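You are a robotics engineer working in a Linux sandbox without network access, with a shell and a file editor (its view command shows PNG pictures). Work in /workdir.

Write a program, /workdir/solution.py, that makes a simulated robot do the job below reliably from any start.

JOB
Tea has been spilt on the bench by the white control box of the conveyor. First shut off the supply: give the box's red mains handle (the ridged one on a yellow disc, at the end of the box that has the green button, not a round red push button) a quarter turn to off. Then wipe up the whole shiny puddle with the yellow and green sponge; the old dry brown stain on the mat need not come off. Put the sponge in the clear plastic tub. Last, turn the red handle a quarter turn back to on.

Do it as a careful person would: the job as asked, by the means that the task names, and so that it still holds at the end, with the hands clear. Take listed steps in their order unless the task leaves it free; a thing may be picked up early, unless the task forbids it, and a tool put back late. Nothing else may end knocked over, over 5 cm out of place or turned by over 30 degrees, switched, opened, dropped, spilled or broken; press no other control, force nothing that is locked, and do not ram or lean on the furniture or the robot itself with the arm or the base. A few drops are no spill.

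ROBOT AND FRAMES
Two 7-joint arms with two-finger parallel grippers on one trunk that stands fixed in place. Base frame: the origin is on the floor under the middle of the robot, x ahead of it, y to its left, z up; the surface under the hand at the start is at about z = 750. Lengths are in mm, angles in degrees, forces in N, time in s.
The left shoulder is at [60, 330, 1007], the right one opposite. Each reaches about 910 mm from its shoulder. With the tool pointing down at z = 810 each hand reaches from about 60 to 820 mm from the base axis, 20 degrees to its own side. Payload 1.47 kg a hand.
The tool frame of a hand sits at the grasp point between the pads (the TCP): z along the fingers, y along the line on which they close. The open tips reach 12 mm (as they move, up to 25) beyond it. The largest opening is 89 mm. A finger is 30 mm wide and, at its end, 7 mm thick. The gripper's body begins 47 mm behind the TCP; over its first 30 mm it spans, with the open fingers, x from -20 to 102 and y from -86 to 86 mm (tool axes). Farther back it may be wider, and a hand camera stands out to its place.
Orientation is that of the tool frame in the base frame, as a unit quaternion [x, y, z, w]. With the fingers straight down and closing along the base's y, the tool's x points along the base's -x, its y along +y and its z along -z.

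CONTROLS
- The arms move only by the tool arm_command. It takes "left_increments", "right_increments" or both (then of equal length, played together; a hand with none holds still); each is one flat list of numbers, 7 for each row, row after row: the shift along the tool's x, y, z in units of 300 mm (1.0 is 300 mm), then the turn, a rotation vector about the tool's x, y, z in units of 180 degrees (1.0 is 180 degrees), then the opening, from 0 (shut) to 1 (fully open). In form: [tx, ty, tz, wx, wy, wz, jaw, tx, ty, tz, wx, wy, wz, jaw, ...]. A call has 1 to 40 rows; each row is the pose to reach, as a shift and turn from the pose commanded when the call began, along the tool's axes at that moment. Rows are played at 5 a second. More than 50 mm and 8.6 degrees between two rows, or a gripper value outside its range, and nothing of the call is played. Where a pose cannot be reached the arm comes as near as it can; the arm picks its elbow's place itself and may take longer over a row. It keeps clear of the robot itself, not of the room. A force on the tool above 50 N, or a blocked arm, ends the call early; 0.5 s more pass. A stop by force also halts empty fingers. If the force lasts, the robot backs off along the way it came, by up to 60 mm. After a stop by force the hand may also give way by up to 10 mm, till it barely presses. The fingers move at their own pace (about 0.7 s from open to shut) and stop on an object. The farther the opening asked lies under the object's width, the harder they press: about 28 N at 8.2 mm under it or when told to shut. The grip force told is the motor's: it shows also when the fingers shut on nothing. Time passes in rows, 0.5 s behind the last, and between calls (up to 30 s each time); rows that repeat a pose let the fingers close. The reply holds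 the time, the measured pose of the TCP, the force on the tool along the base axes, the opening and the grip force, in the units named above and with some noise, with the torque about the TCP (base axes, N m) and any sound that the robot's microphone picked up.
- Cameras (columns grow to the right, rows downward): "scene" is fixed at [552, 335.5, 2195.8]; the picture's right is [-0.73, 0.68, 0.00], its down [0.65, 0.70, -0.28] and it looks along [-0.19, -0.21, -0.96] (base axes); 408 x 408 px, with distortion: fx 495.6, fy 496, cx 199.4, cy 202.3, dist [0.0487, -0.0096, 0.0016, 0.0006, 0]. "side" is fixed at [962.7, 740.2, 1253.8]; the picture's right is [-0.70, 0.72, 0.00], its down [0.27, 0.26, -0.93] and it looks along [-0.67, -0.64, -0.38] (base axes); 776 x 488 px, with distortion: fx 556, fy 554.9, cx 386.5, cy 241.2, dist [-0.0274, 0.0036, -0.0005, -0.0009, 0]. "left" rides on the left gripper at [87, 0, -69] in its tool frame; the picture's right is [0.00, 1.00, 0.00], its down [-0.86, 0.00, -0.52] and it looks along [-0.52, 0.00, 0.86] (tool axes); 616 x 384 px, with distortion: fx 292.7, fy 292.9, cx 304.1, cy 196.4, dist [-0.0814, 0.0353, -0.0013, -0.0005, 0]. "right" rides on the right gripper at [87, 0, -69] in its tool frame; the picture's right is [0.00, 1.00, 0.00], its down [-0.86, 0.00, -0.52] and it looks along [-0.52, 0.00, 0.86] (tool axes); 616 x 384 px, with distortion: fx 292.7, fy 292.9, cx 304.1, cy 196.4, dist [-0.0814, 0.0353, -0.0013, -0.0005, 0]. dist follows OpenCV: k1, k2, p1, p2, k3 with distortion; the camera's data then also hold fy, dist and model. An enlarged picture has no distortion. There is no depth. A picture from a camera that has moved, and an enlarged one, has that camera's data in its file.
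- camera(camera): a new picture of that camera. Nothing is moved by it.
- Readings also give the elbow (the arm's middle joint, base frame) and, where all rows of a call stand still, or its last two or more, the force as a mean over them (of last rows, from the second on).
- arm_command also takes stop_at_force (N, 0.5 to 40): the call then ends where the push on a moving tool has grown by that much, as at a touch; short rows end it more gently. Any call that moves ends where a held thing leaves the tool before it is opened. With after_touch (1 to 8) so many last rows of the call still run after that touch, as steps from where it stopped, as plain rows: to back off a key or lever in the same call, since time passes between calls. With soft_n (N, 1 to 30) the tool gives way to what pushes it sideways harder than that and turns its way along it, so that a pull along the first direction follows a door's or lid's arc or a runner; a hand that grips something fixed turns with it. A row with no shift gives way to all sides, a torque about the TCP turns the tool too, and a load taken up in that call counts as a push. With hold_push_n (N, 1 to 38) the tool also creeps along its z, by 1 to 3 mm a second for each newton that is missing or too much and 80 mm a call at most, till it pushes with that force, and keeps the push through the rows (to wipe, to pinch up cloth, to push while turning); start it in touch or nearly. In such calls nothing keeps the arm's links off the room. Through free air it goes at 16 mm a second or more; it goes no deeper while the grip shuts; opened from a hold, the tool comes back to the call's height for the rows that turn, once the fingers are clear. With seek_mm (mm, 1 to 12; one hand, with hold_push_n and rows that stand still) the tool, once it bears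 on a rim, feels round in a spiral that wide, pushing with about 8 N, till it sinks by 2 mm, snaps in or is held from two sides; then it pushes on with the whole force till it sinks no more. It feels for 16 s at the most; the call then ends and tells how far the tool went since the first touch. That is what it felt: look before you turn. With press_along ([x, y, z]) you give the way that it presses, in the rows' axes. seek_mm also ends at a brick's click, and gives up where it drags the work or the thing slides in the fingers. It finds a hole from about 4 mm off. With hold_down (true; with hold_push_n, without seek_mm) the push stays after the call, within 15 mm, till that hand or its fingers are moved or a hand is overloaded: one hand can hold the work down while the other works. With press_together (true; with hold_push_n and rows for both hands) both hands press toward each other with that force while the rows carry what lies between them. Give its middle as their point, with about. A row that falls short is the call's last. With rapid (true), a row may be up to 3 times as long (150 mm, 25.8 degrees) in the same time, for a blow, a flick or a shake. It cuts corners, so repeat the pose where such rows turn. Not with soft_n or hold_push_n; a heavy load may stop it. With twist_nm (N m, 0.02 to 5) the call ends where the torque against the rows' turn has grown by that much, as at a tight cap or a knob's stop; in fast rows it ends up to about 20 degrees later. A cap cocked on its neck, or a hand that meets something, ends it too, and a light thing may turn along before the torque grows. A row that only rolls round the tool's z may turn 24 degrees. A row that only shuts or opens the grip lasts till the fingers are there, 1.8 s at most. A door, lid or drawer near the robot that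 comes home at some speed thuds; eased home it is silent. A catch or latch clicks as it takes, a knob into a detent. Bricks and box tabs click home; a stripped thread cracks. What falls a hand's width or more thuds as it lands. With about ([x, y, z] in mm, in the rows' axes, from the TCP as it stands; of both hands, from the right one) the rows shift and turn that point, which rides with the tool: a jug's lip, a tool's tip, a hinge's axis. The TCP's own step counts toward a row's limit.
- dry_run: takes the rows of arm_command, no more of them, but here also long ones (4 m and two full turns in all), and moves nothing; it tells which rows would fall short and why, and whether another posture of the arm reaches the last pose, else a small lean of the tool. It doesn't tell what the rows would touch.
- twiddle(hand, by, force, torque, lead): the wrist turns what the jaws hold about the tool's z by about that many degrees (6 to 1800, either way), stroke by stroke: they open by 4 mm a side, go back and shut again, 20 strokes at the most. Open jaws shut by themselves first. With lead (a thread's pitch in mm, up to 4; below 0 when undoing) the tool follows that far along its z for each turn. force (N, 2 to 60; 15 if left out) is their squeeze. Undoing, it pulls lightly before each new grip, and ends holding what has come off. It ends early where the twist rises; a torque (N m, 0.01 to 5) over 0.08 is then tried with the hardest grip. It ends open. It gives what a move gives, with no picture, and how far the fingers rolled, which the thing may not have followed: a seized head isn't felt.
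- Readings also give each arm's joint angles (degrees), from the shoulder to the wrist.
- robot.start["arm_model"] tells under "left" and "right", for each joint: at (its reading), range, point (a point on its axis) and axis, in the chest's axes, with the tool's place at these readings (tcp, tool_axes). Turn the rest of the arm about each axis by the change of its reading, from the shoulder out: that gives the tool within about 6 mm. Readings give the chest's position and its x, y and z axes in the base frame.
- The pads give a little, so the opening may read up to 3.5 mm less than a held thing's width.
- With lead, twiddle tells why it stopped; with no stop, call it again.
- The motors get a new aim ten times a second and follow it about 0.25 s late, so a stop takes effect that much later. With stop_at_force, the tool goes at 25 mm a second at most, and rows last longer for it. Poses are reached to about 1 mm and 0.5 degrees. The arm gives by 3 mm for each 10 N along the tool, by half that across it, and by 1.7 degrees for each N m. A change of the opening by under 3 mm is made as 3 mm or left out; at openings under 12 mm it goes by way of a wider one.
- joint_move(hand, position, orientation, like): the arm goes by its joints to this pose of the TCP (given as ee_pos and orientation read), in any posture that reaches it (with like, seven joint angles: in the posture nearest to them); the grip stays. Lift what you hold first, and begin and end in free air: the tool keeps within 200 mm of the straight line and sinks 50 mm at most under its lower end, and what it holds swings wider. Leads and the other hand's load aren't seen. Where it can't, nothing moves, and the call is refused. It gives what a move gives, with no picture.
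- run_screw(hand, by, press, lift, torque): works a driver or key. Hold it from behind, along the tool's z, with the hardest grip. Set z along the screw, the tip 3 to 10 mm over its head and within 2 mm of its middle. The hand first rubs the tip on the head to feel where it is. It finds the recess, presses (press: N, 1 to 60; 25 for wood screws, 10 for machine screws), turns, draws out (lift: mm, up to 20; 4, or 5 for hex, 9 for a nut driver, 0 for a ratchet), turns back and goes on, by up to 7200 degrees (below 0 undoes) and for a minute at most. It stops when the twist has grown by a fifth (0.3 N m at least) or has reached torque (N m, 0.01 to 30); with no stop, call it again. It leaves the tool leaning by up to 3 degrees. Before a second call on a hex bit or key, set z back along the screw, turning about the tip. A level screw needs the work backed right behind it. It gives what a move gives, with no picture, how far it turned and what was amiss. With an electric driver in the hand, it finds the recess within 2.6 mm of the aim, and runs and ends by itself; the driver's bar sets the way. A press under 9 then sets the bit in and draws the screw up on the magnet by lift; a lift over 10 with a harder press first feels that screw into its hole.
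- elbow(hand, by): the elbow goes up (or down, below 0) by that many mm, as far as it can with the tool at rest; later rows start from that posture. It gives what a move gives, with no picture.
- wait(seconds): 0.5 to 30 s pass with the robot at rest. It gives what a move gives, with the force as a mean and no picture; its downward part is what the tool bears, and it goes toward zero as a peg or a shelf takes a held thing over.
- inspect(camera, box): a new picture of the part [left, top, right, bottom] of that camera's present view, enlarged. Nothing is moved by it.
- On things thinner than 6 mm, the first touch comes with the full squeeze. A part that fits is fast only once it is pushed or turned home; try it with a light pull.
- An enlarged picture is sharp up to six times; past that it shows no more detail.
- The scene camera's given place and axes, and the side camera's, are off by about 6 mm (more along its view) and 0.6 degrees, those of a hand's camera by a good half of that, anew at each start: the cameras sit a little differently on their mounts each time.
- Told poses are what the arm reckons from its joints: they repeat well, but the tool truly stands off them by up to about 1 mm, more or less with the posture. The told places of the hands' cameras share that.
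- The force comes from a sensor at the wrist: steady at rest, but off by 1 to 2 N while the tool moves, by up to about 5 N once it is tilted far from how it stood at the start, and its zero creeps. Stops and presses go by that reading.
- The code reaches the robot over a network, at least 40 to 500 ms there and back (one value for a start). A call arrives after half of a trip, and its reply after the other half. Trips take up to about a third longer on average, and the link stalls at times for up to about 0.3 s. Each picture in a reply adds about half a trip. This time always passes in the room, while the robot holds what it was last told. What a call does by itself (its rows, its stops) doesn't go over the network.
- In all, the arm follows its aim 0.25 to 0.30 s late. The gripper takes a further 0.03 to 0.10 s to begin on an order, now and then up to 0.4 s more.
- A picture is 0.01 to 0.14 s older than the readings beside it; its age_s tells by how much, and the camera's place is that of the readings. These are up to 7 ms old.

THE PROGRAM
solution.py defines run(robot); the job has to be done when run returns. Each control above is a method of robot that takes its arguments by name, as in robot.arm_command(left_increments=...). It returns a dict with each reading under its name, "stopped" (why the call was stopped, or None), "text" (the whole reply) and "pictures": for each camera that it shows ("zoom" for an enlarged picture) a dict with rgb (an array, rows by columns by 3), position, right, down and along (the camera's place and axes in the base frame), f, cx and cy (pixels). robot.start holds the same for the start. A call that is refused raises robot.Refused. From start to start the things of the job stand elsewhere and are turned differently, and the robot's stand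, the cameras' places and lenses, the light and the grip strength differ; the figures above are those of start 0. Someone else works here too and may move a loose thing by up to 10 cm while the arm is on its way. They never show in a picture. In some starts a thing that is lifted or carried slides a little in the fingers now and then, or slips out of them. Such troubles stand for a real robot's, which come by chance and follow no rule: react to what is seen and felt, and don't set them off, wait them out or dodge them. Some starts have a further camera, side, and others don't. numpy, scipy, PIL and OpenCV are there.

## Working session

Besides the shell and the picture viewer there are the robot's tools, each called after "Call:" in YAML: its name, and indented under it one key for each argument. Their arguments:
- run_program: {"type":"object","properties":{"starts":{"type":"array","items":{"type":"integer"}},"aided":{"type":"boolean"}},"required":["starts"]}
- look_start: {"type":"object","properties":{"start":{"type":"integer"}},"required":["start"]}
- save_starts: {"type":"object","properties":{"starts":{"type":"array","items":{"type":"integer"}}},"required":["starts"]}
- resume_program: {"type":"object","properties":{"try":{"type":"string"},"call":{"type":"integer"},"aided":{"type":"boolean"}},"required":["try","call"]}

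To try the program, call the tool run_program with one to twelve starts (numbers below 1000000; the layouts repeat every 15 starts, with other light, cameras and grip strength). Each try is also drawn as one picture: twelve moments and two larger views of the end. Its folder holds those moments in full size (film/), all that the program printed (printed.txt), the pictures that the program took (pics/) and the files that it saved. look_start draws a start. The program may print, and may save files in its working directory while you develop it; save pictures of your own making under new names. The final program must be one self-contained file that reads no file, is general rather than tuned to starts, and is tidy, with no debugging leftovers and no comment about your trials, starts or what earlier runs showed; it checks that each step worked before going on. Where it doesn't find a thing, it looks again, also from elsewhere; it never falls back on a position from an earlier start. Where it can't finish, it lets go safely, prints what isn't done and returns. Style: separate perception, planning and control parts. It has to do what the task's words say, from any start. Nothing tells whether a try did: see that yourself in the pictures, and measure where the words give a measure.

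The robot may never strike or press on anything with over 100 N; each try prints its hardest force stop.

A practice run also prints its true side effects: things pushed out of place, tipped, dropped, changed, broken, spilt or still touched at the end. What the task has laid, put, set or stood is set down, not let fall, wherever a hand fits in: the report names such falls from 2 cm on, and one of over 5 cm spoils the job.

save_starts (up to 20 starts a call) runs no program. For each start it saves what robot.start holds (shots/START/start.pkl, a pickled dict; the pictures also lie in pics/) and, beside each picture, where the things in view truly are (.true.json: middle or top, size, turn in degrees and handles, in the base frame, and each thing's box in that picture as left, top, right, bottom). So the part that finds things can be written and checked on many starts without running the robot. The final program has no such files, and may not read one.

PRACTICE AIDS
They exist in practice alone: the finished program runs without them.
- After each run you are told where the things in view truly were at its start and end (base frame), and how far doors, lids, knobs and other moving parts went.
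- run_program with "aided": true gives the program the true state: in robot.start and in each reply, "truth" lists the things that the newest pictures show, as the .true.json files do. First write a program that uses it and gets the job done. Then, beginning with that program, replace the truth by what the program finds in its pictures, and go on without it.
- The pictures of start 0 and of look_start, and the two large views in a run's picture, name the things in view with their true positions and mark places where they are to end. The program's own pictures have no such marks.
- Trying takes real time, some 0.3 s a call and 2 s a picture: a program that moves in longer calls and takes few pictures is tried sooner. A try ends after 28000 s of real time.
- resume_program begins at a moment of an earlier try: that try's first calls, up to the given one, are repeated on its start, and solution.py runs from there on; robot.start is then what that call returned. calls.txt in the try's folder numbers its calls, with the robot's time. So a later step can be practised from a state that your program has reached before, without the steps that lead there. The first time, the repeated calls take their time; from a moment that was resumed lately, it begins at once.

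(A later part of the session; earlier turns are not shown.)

View /workdir/view/m0.png

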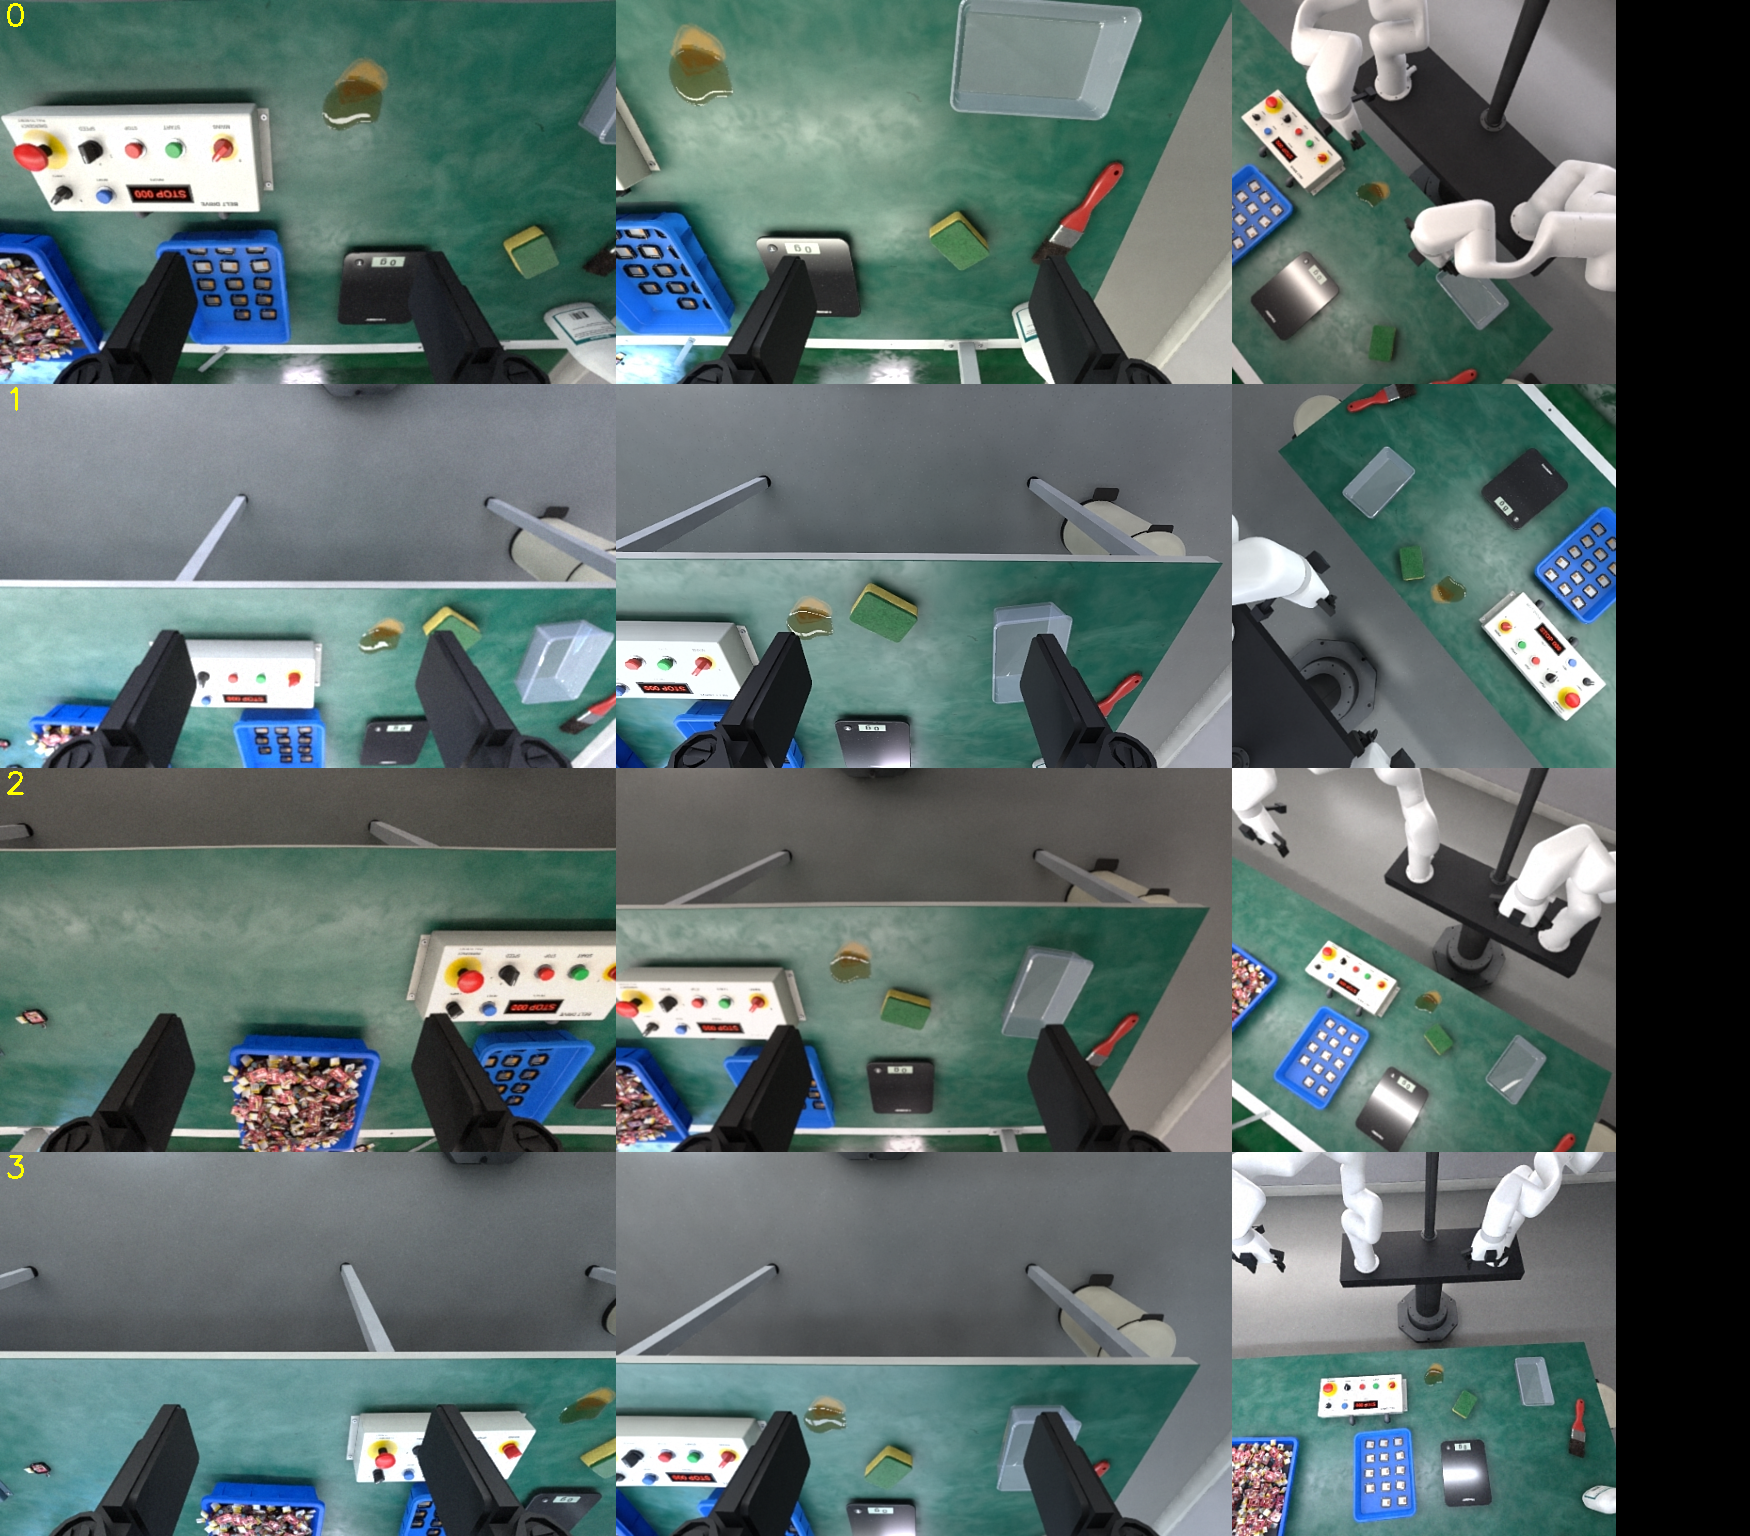

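View /workdir/view/m1.png

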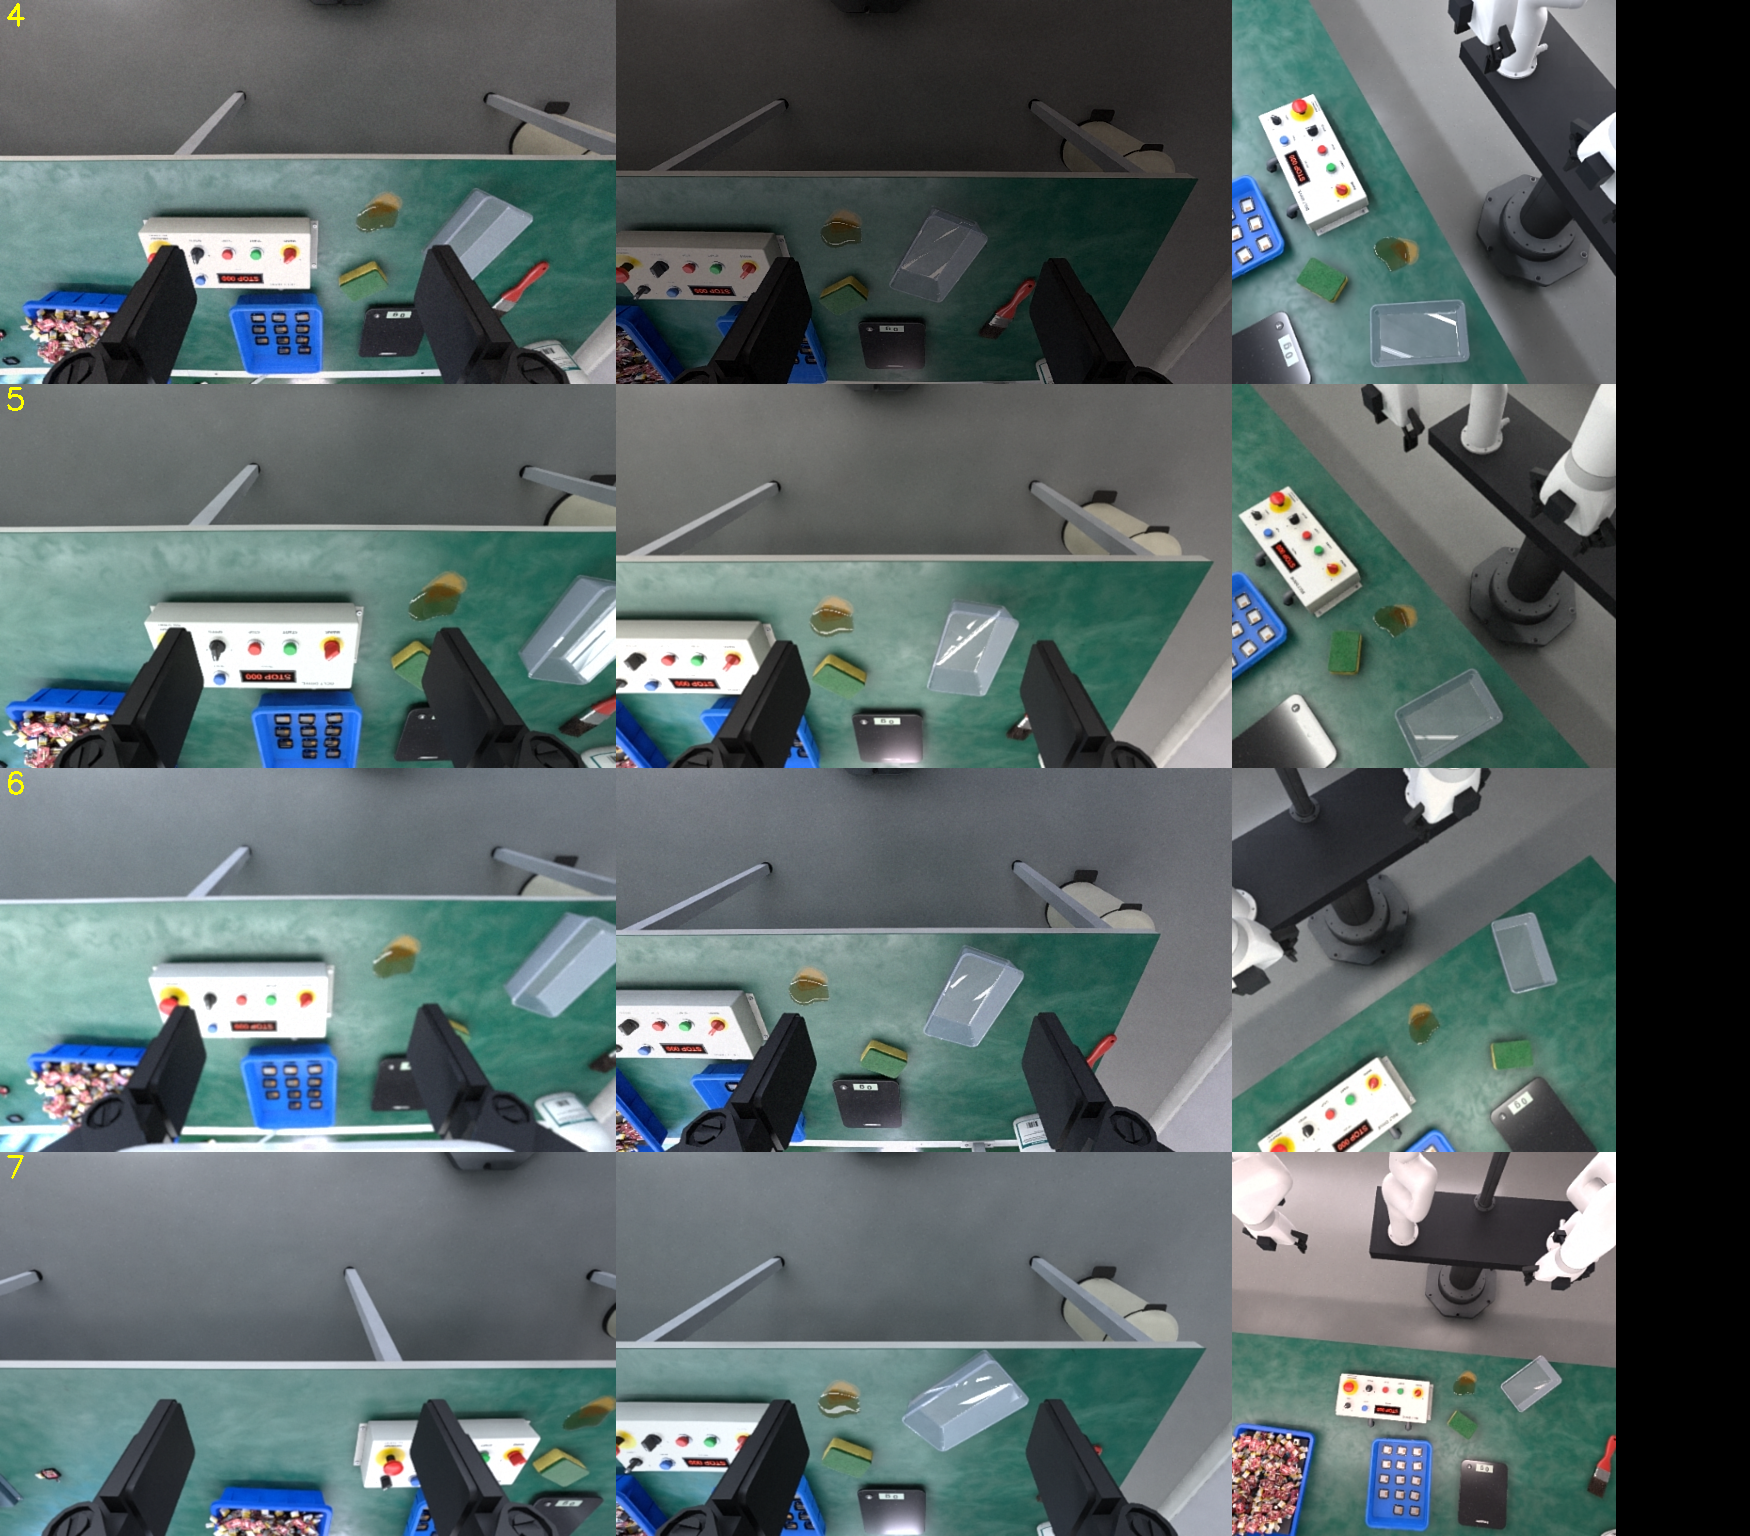

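View /workdir/view/m2.png

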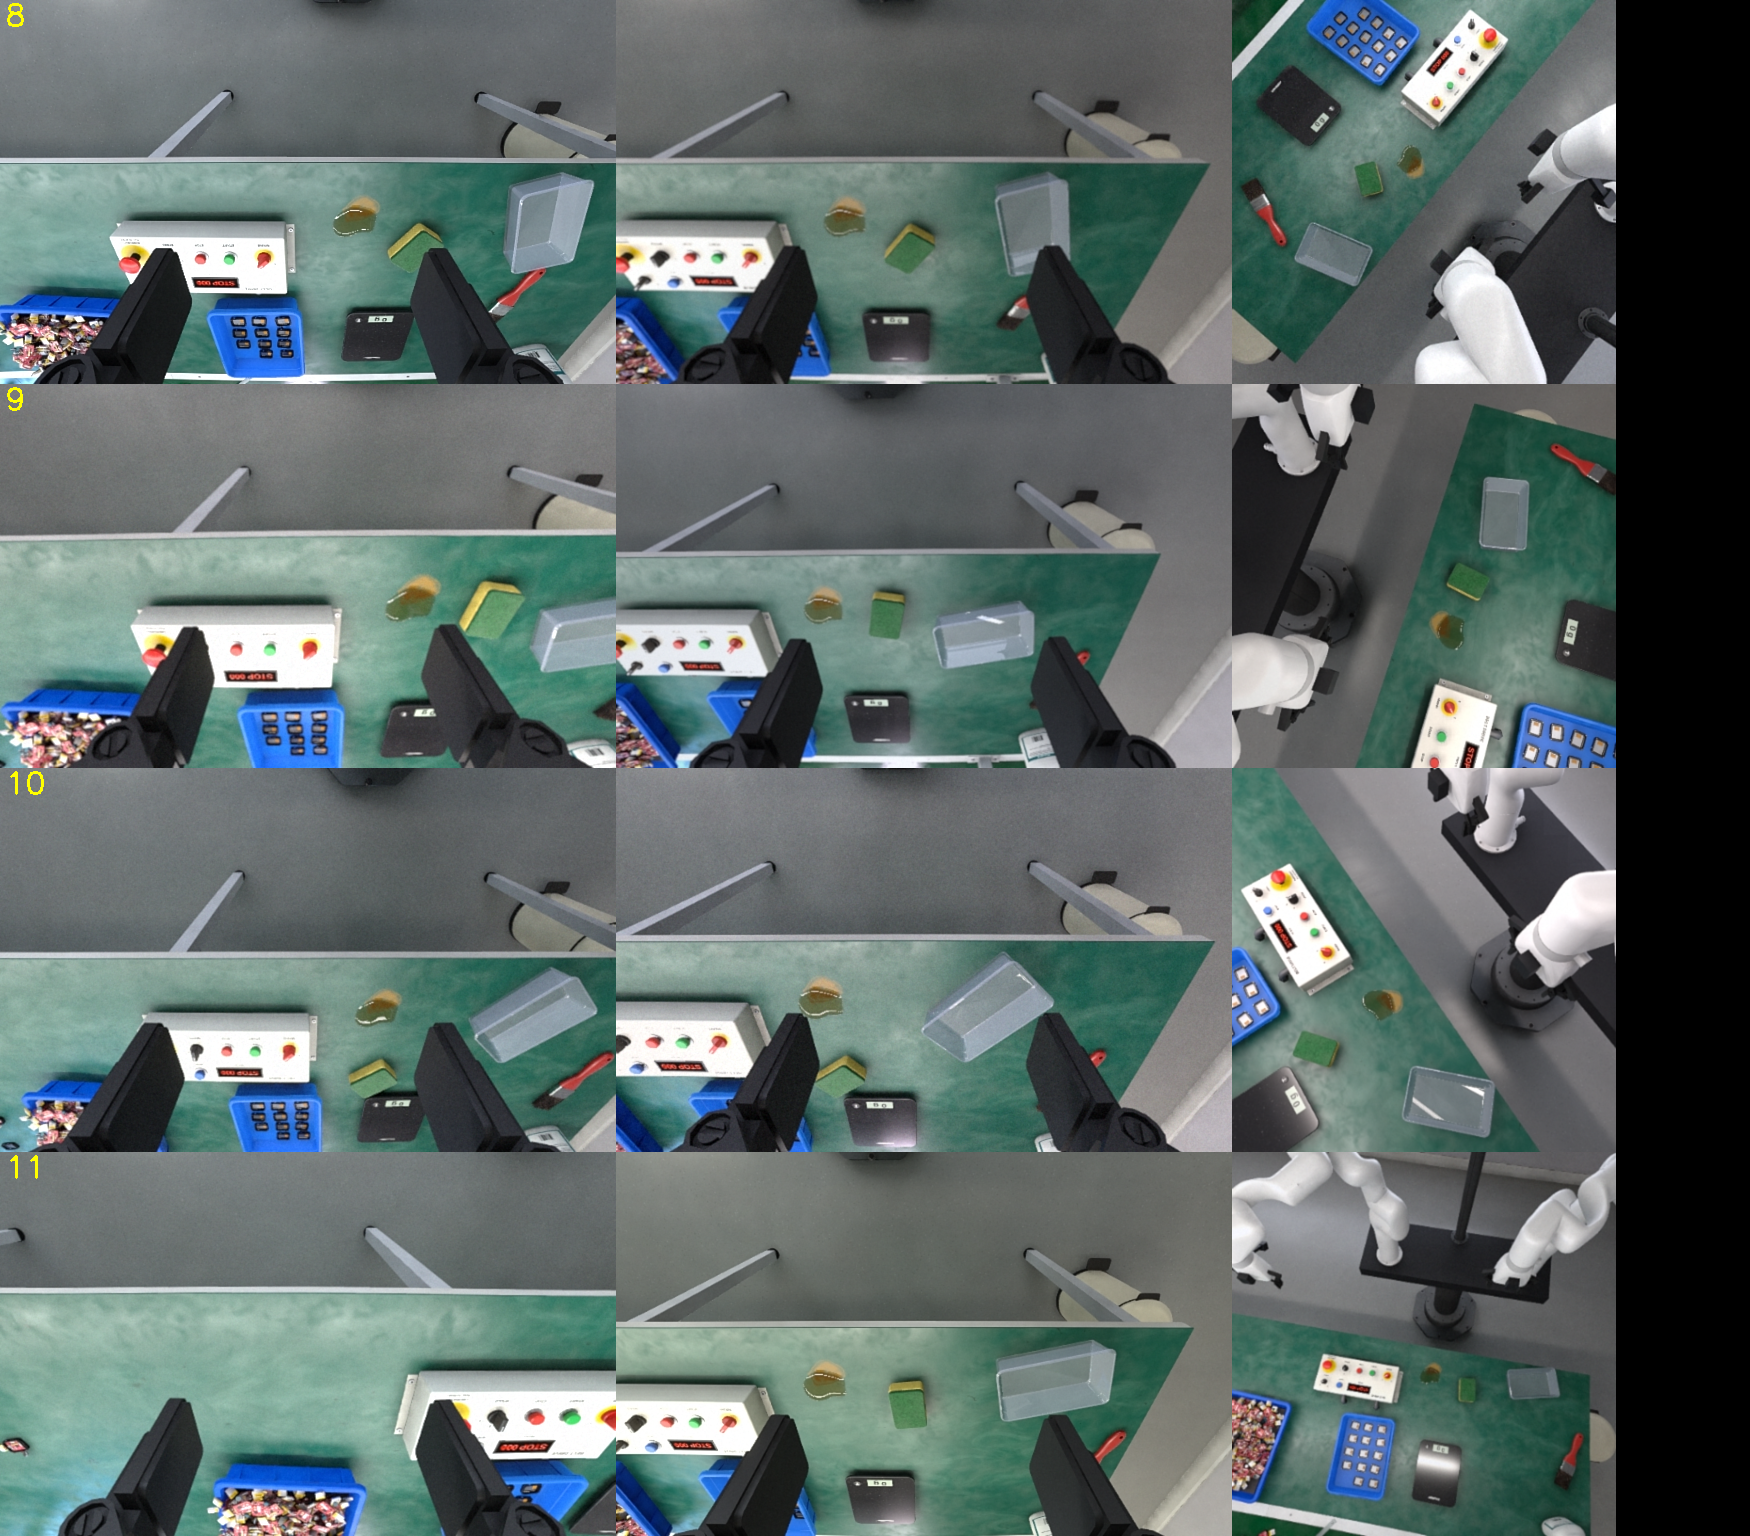

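View /workdir/view/m3.png

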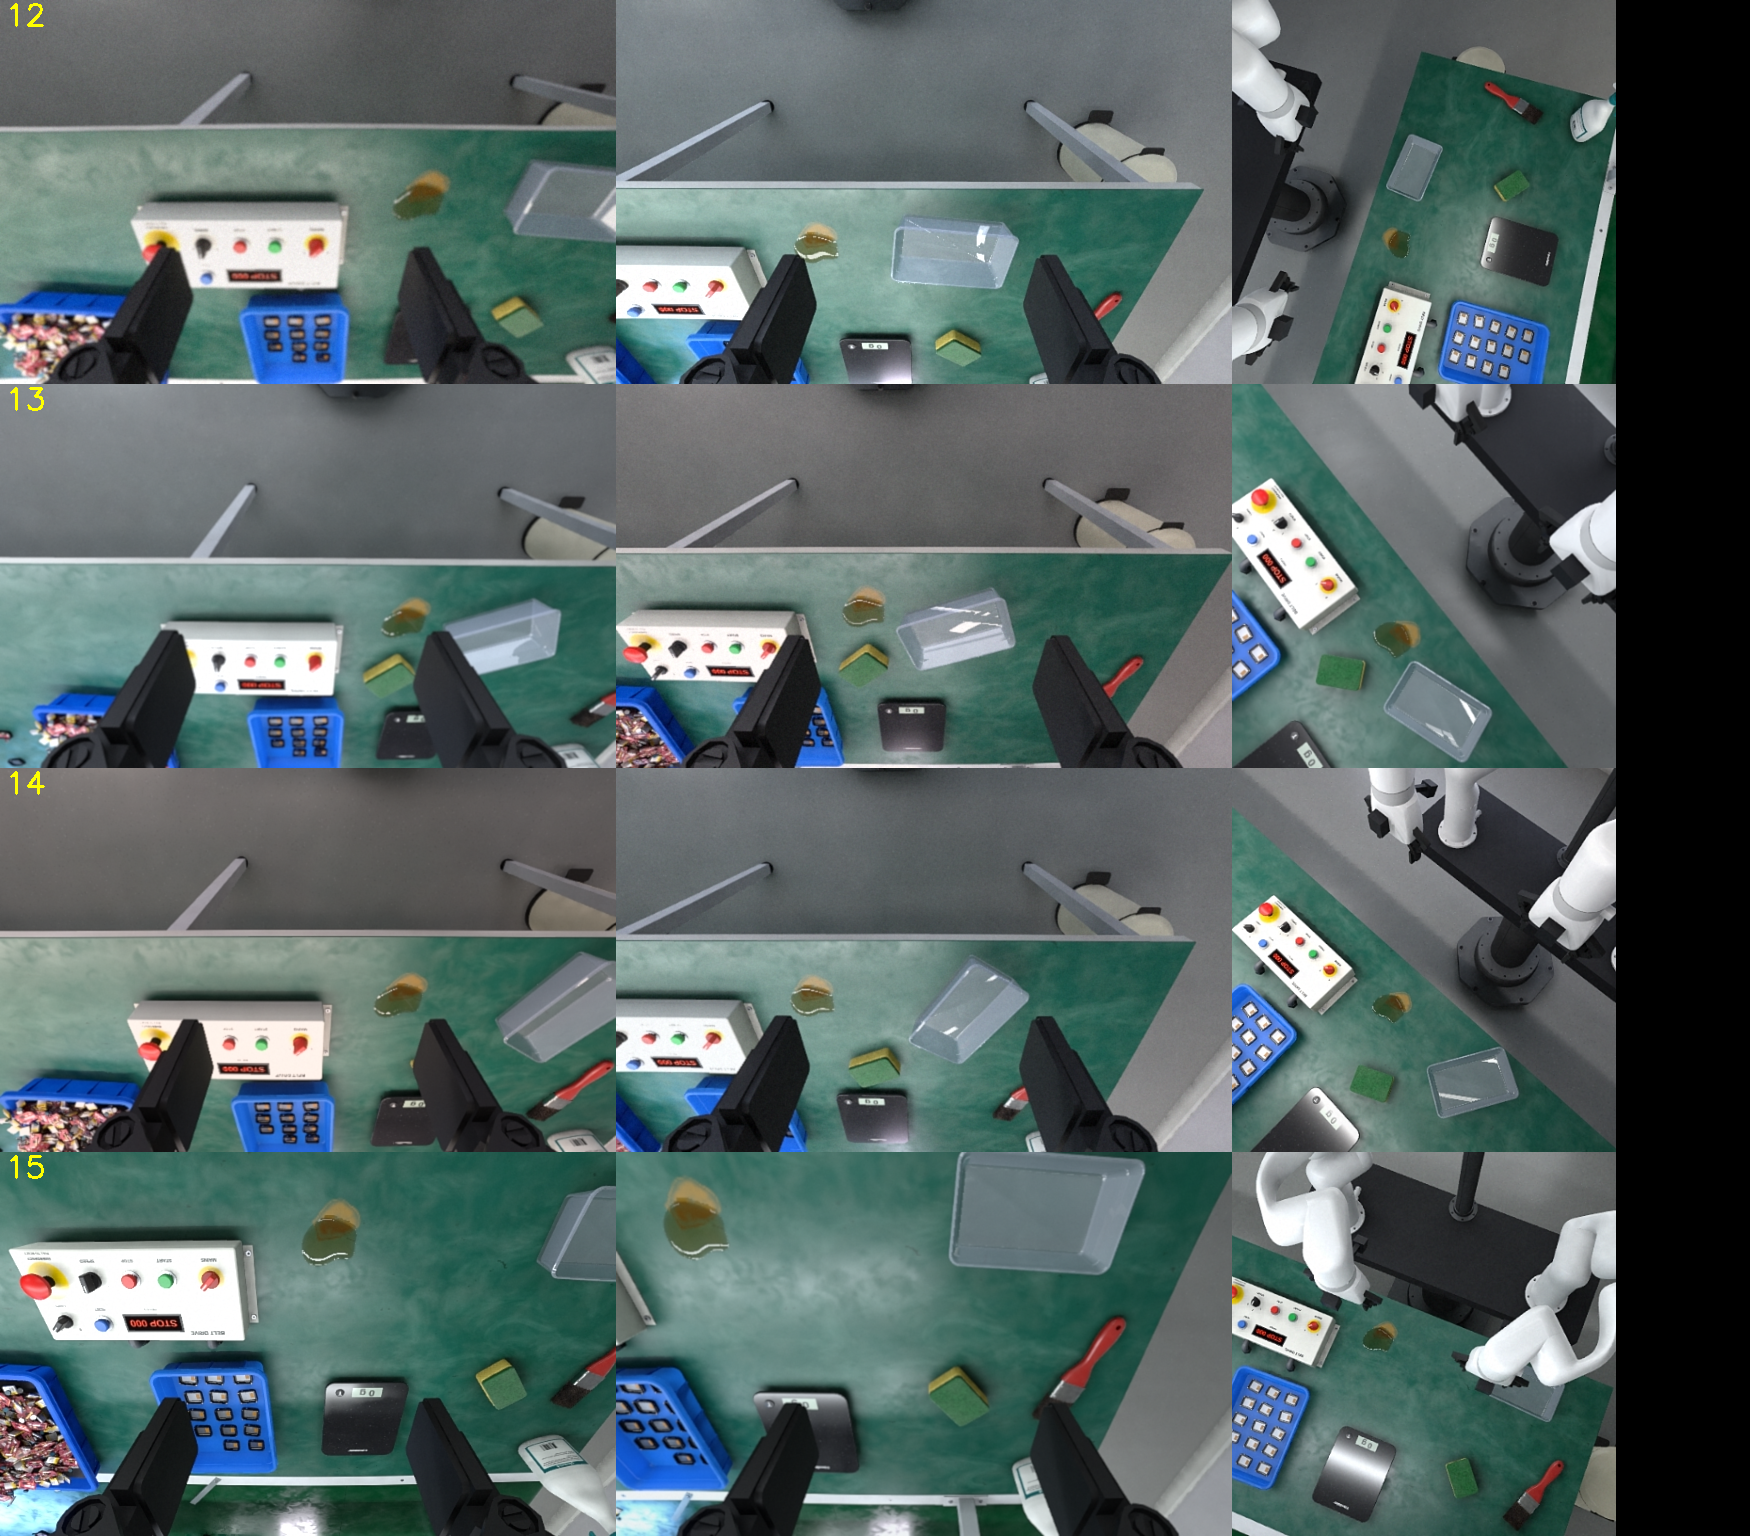

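```bash
cd /workdir; cat > dev/base.py <<'E'
import numpy as np, cv2, pickle, time
from scipy.spatial.transform import Rotation as Rot

def tool_rot(heading, tilt=0.0):
    """tool x (camera side) points to the heading; fingers lean that way by tilt"""
    return (Rot.from_euler('z', heading, degrees=True) * Rot.from_euler('y', -tilt, degrees=True) * Rot.from_euler('x', 180, degrees=True))

class R:
    def __init__(s, robot):
        s.robot=robot; s.last=robot.start; s.jaw={'left':1.0,'right':1.0}
        for h in s.jaw: s.jaw[h]=min(1,s.last[h+'_gripper_width']/88.8)
    def call(s,name,**kw):
        r=getattr(s.robot,name)(**kw)
        if 'left_ee_pos' in r: s.last=r
        return r
    def pos(s,h): return np.array(s.last[h+'_ee_pos'],float)
    def rot(s,h): return Rot.from_quat(s.last[h+'_orientation'])
    def show(s,h,tag=''):
        r=s.last
        x=s.rot(h).apply([1,0,0]); z=s.rot(h).apply([0,0,1])
        print(tag,'t',r['time'],r[h+'_ee_pos'],'head %.1f tilt %.1f'%(np.degrees(np.arctan2(x[1],x[0])),np.degrees(np.arccos(min(1,-z[2])))),'F',r[h+'_contact_force'],'M',r[h+'_moment'],'w',r[h+'_gripper_width'],r[h+'_gripper_force'],'q',r[h+'_joint angles'],r['stopped'])
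    def rows(s,h,poses,jaw):
        p0,r0=s.pos(h),s.rot(h); out=[]
        for p,r in poses:
            out+=list(r0.inv().apply(p-p0)/300)+list((r0.inv()*r).as_rotvec()/np.pi)+[jaw]
        return [float(v) for v in out]
    def path(s,h,p,r,step=40,turn=8,spin=0):
        p0,r0=s.pos(h),s.rot(h); p=np.array(p,float)
        Z=Rot.from_euler('z',spin,degrees=True)
        rv=((Z*r0).inv()*r).as_rotvec()
        n=int(max(1,np.ceil(np.linalg.norm(p-p0)/step),np.ceil((np.degrees(np.linalg.norm(rv))+abs(spin))/turn)))
        return [(p0+(p-p0)*t,Rot.from_euler('z',spin*t,degrees=True)*r0*Rot.from_rotvec(rv*t)) for t in np.arange(1,n+1)/n]
    def move(s,h,p=None,r=None,jaw=None,step=40,turn=8,spin=0,hold=0,**kw):
        if p is None: p=s.pos(h)
        if r is None: r=s.rot(h)
        if jaw is not None: s.jaw[h]=min(1,jaw/88.8)
        P=s.path(h,p,r,step,turn,spin); P+= [P[-1]]*hold
        while P:
            rep=s.call('arm_command',**{h+'_increments':s.rows(h,P[:38],s.jaw[h])},**kw); P=P[38:]
            if rep['stopped']: break
        return rep
def truth(rep,name):
    return [t for t in rep['truth'] if t['name']==name and 'centre' in t][0]
E
cat dev/base.py > solution.py; cat >> solution.py <<'E'
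def run(robot):
    b=R(robot)
    T=robot.start['truth']
    print(type(T)); print(T if not isinstance(T,list) else [t['name'] for t in T])
    sw=np.array(truth(robot.start,'belt mains switch')['centre'])
    P=b.path('right',sw+[0,0,130],tool_rot(0),spin=-180)
    r=robot.dry_run(right_increments=b.rows('right',P,1.0)); print(r)
    P=b.path('right',sw+[0,0,130],tool_rot(0),spin=180)
    r=robot.dry_run(right_increments=b.rows('right',P,1.0)); print(r)
    P=b.path('left',[900,200,800],tool_rot(0),spin=180)
    r=robot.dry_run(left_increments=b.rows('left',P,1.0)); print(r)
    t=time.time()
    r=b.move('right',sw+[0,0,130],tool_rot(0),spin=-180); print(time.time()-t); print(r['text'], list(r['pictures']), list(r)); b.show('right')
    r=b.call('camera',camera='right'); print(time.time()-t); print(r['text'], list(r['pictures']), list(r))
    r=b.call('inspect',camera='right',box=[230,90,390,250]); print(time.time()-t); print(r['text'], list(r['pictures']), list(r))
    print({k:(v if k!='rgb' else v.shape) for k,v in r['pictures']['zoom'].items()})
    r=b.move('right',sw+[-20,0,60],tool_rot(0,25)); b.show('right')
    r=b.call('camera',camera='right')
    r=b.call('inspect',camera='right',box=[0,0,616,384]); print({k:(v if k!='rgb' else v.shape) for k,v in r['pictures']['zoom'].items()})
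    r=b.move('right',sw+[-150,-100,200],tool_rot(0,0)); b.show('right')
    r=b.move('left',[640,60,950],tool_rot(0,20),spin=180); b.show('left')
    r=b.call('camera',camera='left')
    r=b.call('inspect',camera='left',box=[0,0,616,384])
    r=b.call('inspect',camera='scene',box=[100,100,300,300]); print({k:(v if k!='rgb' else v.shape) for k,v in r['pictures']['zoom'].items()})
E
```

```text
(no output)
```

Call:
run_program:
  starts: [1]
  aided: true

```text
start 1: the program ran to its end; ended at 16 s after 14 calls; force stops 0; side effects: sponge was laid on the spill, not wiped over it; picture: runs/002_start1/film.png
truly, at the start (base frame, mm): belt mains switch middle [720.0, -205.0, 815.0], turned to 90.0 degrees (shut 0.0, open 90.0); sponge middle [640.0, 107.0, 766.0]; clear plastic tub top [719.0, 351.0, 754.0], turned 8.0 degrees
truly, at the end (base frame, mm): belt mains switch middle [720.0, -205.0, 815.0], turned to 90.0 degrees (shut 0.0, open 90.0); sponge middle [640.0, 107.0, 766.0]; clear plastic tub top [719.0, 351.0, 754.0], turned 8.0 degrees; red stop button middle [720.0, -325.0, 814.0], slid to -0.0 (shut 0.0, open 4.0); green start button middle [720.0, -270.0, 814.0], slid to -0.0 (shut 0.0, open 4.0); belt speed dial middle [720.0, -385.0, 815.0], turned to 60.0 degrees (shut 0.0, open 120.0); emergency stop middle [722.0, -455.0, 830.0], slid to 0.0 (shut 0.0, open 8.0); counter reset button middle [792.0, -392.0, 814.0], slid to -0.0 (shut 0.0, open 4.0); line lamp switch middle [788.0, -455.0, 815.0], turned to 90.0 degrees (shut 0.0, open 90.0); clear plastic tub middle [719.0, 351.0, 778.0], turned 8.0 degrees; digital scale tare button middle [964.0, 5.0, 769.0], slid to -0.0 (shut 0.0, open 2.0); black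 watch shell middle [933.0, -188.0, 759.0], turned -88.0 degrees; black watch shell middle [937.0, -298.0, 759.0], turned -96.0 degrees
truly, parts that move: belt mains switch turns from 0 (shut) to 90 (open) degrees: 90 at the start, 90 to 90 on the way, 90 at the end; green start button slides from 0 (shut) to 4 (open) mm: -0 at the start, -0 to -0 on the way, -0 at the end; red stop button slides from 0 (shut) to 4 (open) mm: -0 at the start, -0 to -0 on the way, -0 at the end; belt speed dial turns from 0 (shut) to 120 (open) degrees: 60 at the start, 60 to 60 on the way, 60 at the end; counter reset button slides from 0 (shut) to 4 (open) mm: -0 at the start, -0 to -0 on the way, -0 at the end; emergency stop slides from 0 (shut) to 8 (open) mm: 0 at the start, 0 to 0 on the way, 0 at the end; line lamp switch turns from 0 (shut) to 90 (open) degrees: 90 at the start, 90 to 90 on the way, 90 at the end; digital scale tare button slides from 0 (shut) to 2 (open) mm: -0 at the start, -0 to -0 on the way, -0 at the end
02, 0.001]
right_contact_force: [-0.2, 0.1, -0.2]
right_moment: [-0.01, -0.02, 0.02]
right_gripper_width: 88.8
right_gripper_force: 0.0
right_joint angles: [28.6, 50.7, -37.7, 52.7, 28.3, 84.3, -0.5]
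right_elbow: [297.0, -237.2, 1161.1]
right joints allow a turn about the tool's z of: [180.0, -180.0]
chest position: [-0.1, -0.0, 1006.8]
chest axes: [[1.0, 0.0, 0.0001], [0.0, 1.0, 0.0], [-0.0001, 0.0, 1.0]] [] ['stopped', 'text', 'time', 'left_ee_pos', 'left_orientation', 'left_contact_force', 'left_moment', 'left_gripper_width', 'left_gripper_force', 'left_joint angles', 'left_elbow', 'right_ee_pos', 'right_orientation', 'right_contact_force', 'right_moment', 'right_gripper_width', 'right_gripper_force', 'right_joint angles', 'right_elbow', "right joints allow a turn about the tool's z of", 'chest position', 'chest axes', 'truth', 'pictures']
 t 5.5 [720.5, -205.6, 945.8] head -0.2 tilt 0.3 F [-0.2, 0.1, -0.2] M [-0.01, -0.02, 0.02] w 88.8 0.0 q [28.6, 50.7, -37.7, 52.7, 28.3, 84.3, -0.5] None
5.637658357620239
taken ['right'] ['stopped', 'text', 'taken', 'truth', 'pictures']
6.146232604980469
2.37 times; it has an f, cx and cy of its own ['zoom'] ['stopped', 'text', '2.37 times; it has an f, cx and cy of its own', 'truth', 'pictures']
{'position': array([ 805.8, -205.9, 1014.2]), 'right': array([-6.e-04, -1.e+00, -2.e-04]), 'down': array([-8.542e-01,  3.000e-04,  5.199e-01]), 'along': array([-5.199e-01,  5.000e-04, -8.542e-01]), 'f': 695.0, 'cx': 293.4, 'cy': 256.3, 'age_s': 0.028, 'rgb': (385, 616, 3)}
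 t 7.2 [700.4, -204.1, 874.7] head 0.2 tilt 25.3 F [0.0, -0.4, 0.0] M [0.05, 0.05, 0.03] w 88.8 0.1 q [49.9, 34.6, -41.8, 104.9, 34.7, 26.5, -10.1] None
{'position': array([ 747.9, -204.7,  973.8]), 'right': array([ 0.0035, -1.    , -0.0052]), 'down': array([-0.9947, -0.0039,  0.1021]), 'along': array([-0.1022,  0.0048, -0.9947]), 'f': 279.0, 'cx': 303.6, 'cy': 195.7, 'age_s': 0.028, 'rgb': (385, 616, 3)}
 t 9.3 [569.1, -304.5, 1015.2] head 0.2 tilt 0.2 F [0.1, -0.1, -0.1] M [0.02, 0.04, 0.02] w 88.8 0.1 q [57.5, 11.3, -59.6, 101.5, 10.1, 72.9, -4.7] None
 t 15.2 [640.0, 60.4, 949.7] head 0.0 tilt 19.7 F [-0.4, 0.4, 0.0] M [-0.05, -0.03, -0.02] w 88.8 0.1 q [79.2, 40.9, -66.7, 95.9, 38.2, 50.8, 4.1] None
{'position': array([ 551.8,  -31.7, 1803.8]), 'right': array([ 0.7573, -0.653 ,  0.    ]), 'down': array([-0.6487, -0.7523, -0.1154]), 'along': array([ 0.0754,  0.0874, -0.9933]), 'f': 771.7, 'cx': 202.9, 'cy': 208.8, 'age_s': 0.043, 'rgb': (408, 408, 3)}
```

```bash
cd /workdir; ls -R runs/002_start1 | head -50; cat runs/002_start1/calls.txt | cut -c1-200; head -c 3500 runs/002_start1/printed.txt
```

```text
runs/002_start1:
calls.txt
film
film.png
pics
printed.txt
solution.py

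runs/002_start1/film:
00_0s.png
01_0s.png
02_6s.png
03_6s.png
04_6s.png
05_6s.png
06_15s.png
07_15s.png
08_15s.png
09_15s.png
10_16s.png
11_16s.png

runs/002_start1/pics:
000_left.json
000_left.png
000_right.json
000_right.png
000_scene.json
000_scene.png
000_side.json
000_side.png
006_right.json
006_right.png
007_zoom.json
007_zoom.png
009_right.json
009_right.png
010_zoom.json
010_zoom.png
014_left.json
014_left.png
015_zoom.json
015_zoom.png
016_zoom.json
016_zoom.png
1 0.1 s dry_run
2 0.2 s dry_run
3 0.3 s dry_run
4 5.5 s arm_command
5 5.6 s camera
6 5.7 s inspect
7 7.2 s arm_command
8 7.3 s camera
9 7.4 s inspect
10 9.3 s arm_command
11 15.2 s arm_command
12 15.2 s camera
13 15.4 s inspect
14 15.5 s inspect
<class 'list'>
['belt mains switch', 'sponge', 'clear plastic tub']
{'stopped': None, 'text': 'right hand would fall short: row 23 (row 23: joint 7 at its end (1 is at the shoulder); short by 8.0 mm and 148.0 degrees; another posture of the arm reaches the last pose)', 'right hand would fall short': 'row 23 (row 23: joint 7 at its end (1 is at the shoulder); short by 8.0 mm and 148.0 degrees; another posture of the arm reaches the last pose)', 'truth': [{'name': 'belt mains switch', 'centre': [720.0, -205.0, 815.0], 'handles': [[720.0, -205.0, 820.0]], 'moves': 'turns', 'axis': [0.0, 0.0, -1.0], 'pivot': [720.0, -205.0, 805.0], 'now': 90.0, 'shut_open': [0.0, 90.0]}, {'name': 'sponge', 'centre': [640.0, 107.0, 766.0], 'corners': [[690.0, 128.0, 767.0], [639.0, 161.0, 753.0], [591.0, 86.0, 753.0], [641.0, 53.0, 753.0]], 'top_z': 782.0}, {'name': 'clear plastic tub', 'top': [719.0, 351.0, 754.0], 'size': [170.0, 92.0], 'yaw': 8.0}], 'pictures': {}}
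{'stopped': None, 'text': 'right hand would fall short: row 9, 10, 11, 12, 13, 14, 15, 16, 17, 18, 19, 20, 21, 22, 23 (row 9: joint 7 at its end (1 is at the shoulder); short by 3.0 mm and 1.0 degrees; another posture of the arm reaches the last pose)', 'right hand would fall short': 'row 9, 10, 11, 12, 13, 14, 15, 16, 17, 18, 19, 20, 21, 22, 23 (row 9: joint 7 at its end (1 is at the shoulder); short by 3.0 mm and 1.0 degrees; another posture of the arm reaches the last pose)', 'truth': [{'name': 'belt mains switch', 'centre': [720.0, -205.0, 815.0], 'handles': [[720.0, -205.0, 820.0]], 'moves': 'turns', 'axis': [0.0, 0.0, -1.0], 'pivot': [720.0, -205.0, 805.0], 'now': 90.0, 'shut_open': [0.0, 90.0]}, {'name': 'sponge', 'centre': [640.0, 107.0, 766.0], 'corners': [[690.0, 128.0, 767.0], [639.0, 161.0, 753.0], [591.0, 86.0, 753.0], [641.0, 53.0, 753.0]], 'top_z': 782.0}, {'name': 'clear plastic tub', 'top': [719.0, 351.0, 754.0], 'size': [170.0, 92.0], 'yaw': 8.0}], 'pictures': {}}
{'stopped': None, 'text': 'left hand would fall short: row 17, 18, 19, 20, 21, 22, 23 (row 17: the arm is stretched; short by 22.0 mm and 7.0 degrees; no clear posture reaches the last pose from here)', 'left hand would fall short': 'row 17, 18, 19, 20, 21, 22, 23 (row 17: the arm is stretched; short by 22.0 mm and 7.0 degrees; no clear posture reaches the last pose from here)', 'truth': [{'name': 'belt mains switch', 'centre': [720.0, -205.0, 815.0], 'handles': [[720.0, -205.0, 820.0]], 'moves': 'turns', 'axis': [0.0, 0.0, -1.0], 'pivot': [720.0, -205.0, 805.0], 'now': 90.0, 'shut_open': [0.0, 90.0]}, {'name': 'sponge', 'centre': [640.0, 107.0, 766.0], 'corners': [[690.0, 128.0, 767.0], [639.0, 161.0, 753.0], [591.0, 86.0, 753.0], [641.0, 53.0, 753.0]], 'top_z': 782.0}, {'name': 'clear plastic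 tub', 'top': [719.0, 351.0, 754.0], 'size': [170.0, 92.0], 'yaw': 8.0}], 'pictures': {}}
4.689237356185913
time: 5.5
left_ee_pos: [432.8, 163.8, 1073.7]
left_orientation: [0.0, 1.0, 0.0, 0.0]
left_contact_force: [-0.2, 0.2, 0.1]
left_moment: [-0.03, -0.02, -0.01]
left_gripper_width: 88.8
left_gripper_force: 0.1
left_joint angles: [81.2, -21.9, -47.1, 113.2, -16.0, 82.4, -141.6]
left_elbow: [86.0, 411.0, 1291.9]
right_ee_pos: [720.5, -205.6, 945.8]
right_orientation: [1.0, -0.002, -0.002, 0.001]
right_contact_force: [-0.2, 0.1, -0.2]
right_moment: [-0.01, -0.02, 0.02]
right_gripper_width: 88.8
right_gripper_force: 0.0
right_joint angles: [28.6, 50.7, -37.7, 52.7, 28.3, 84.3, -0.5]
right_elbow: [297.0, -237.2, 1161.1]
right join
```

```bash
cd /workdir; cat > dev/grid.py <<'E'
import sys,cv2,numpy as np
out=sys.argv[1]; cols=int(sys.argv[2]); W=int(sys.argv[3]); fs=sys.argv[4:]
ims=[]
for f in fs:
    im=cv2.imread(f)
    im=cv2.resize(im,(W,int(im.shape[0]*W/im.shape[1])),interpolation=cv2.INTER_AREA if W<im.shape[1] else cv2.INTER_CUBIC)
    t='/'.join([f.split('/')[1],f.split('/')[-1][:-4]]) if f.count('/')>1 else f
    cv2.putText(im,t,(3,12),0,0.4,(0,0,0),3);cv2.putText(im,t,(3,12),0,0.4,(0,255,255),1); ims.append(im)
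rows=[]
for i in range(0,len(ims),cols):
    g=ims[i:i+cols]; H=max(a.shape[0] for a in g); R=np.zeros((H,W*cols,3),np.uint8)
    for j,a in enumerate(g): R[:a.shape[0],j*W:(j+1)*W]=a
    rows.append(R)
cv2.imwrite(out,np.vstack(rows))
E
P=runs/002_start1/pics; python3 dev/grid.py view/g.png 2 616 $P/006_right.png $P/007_zoom.png $P/009_right.png $P/010_zoom.png $P/014_left.png $P/016_zoom.png
```

```text
(no output)
```

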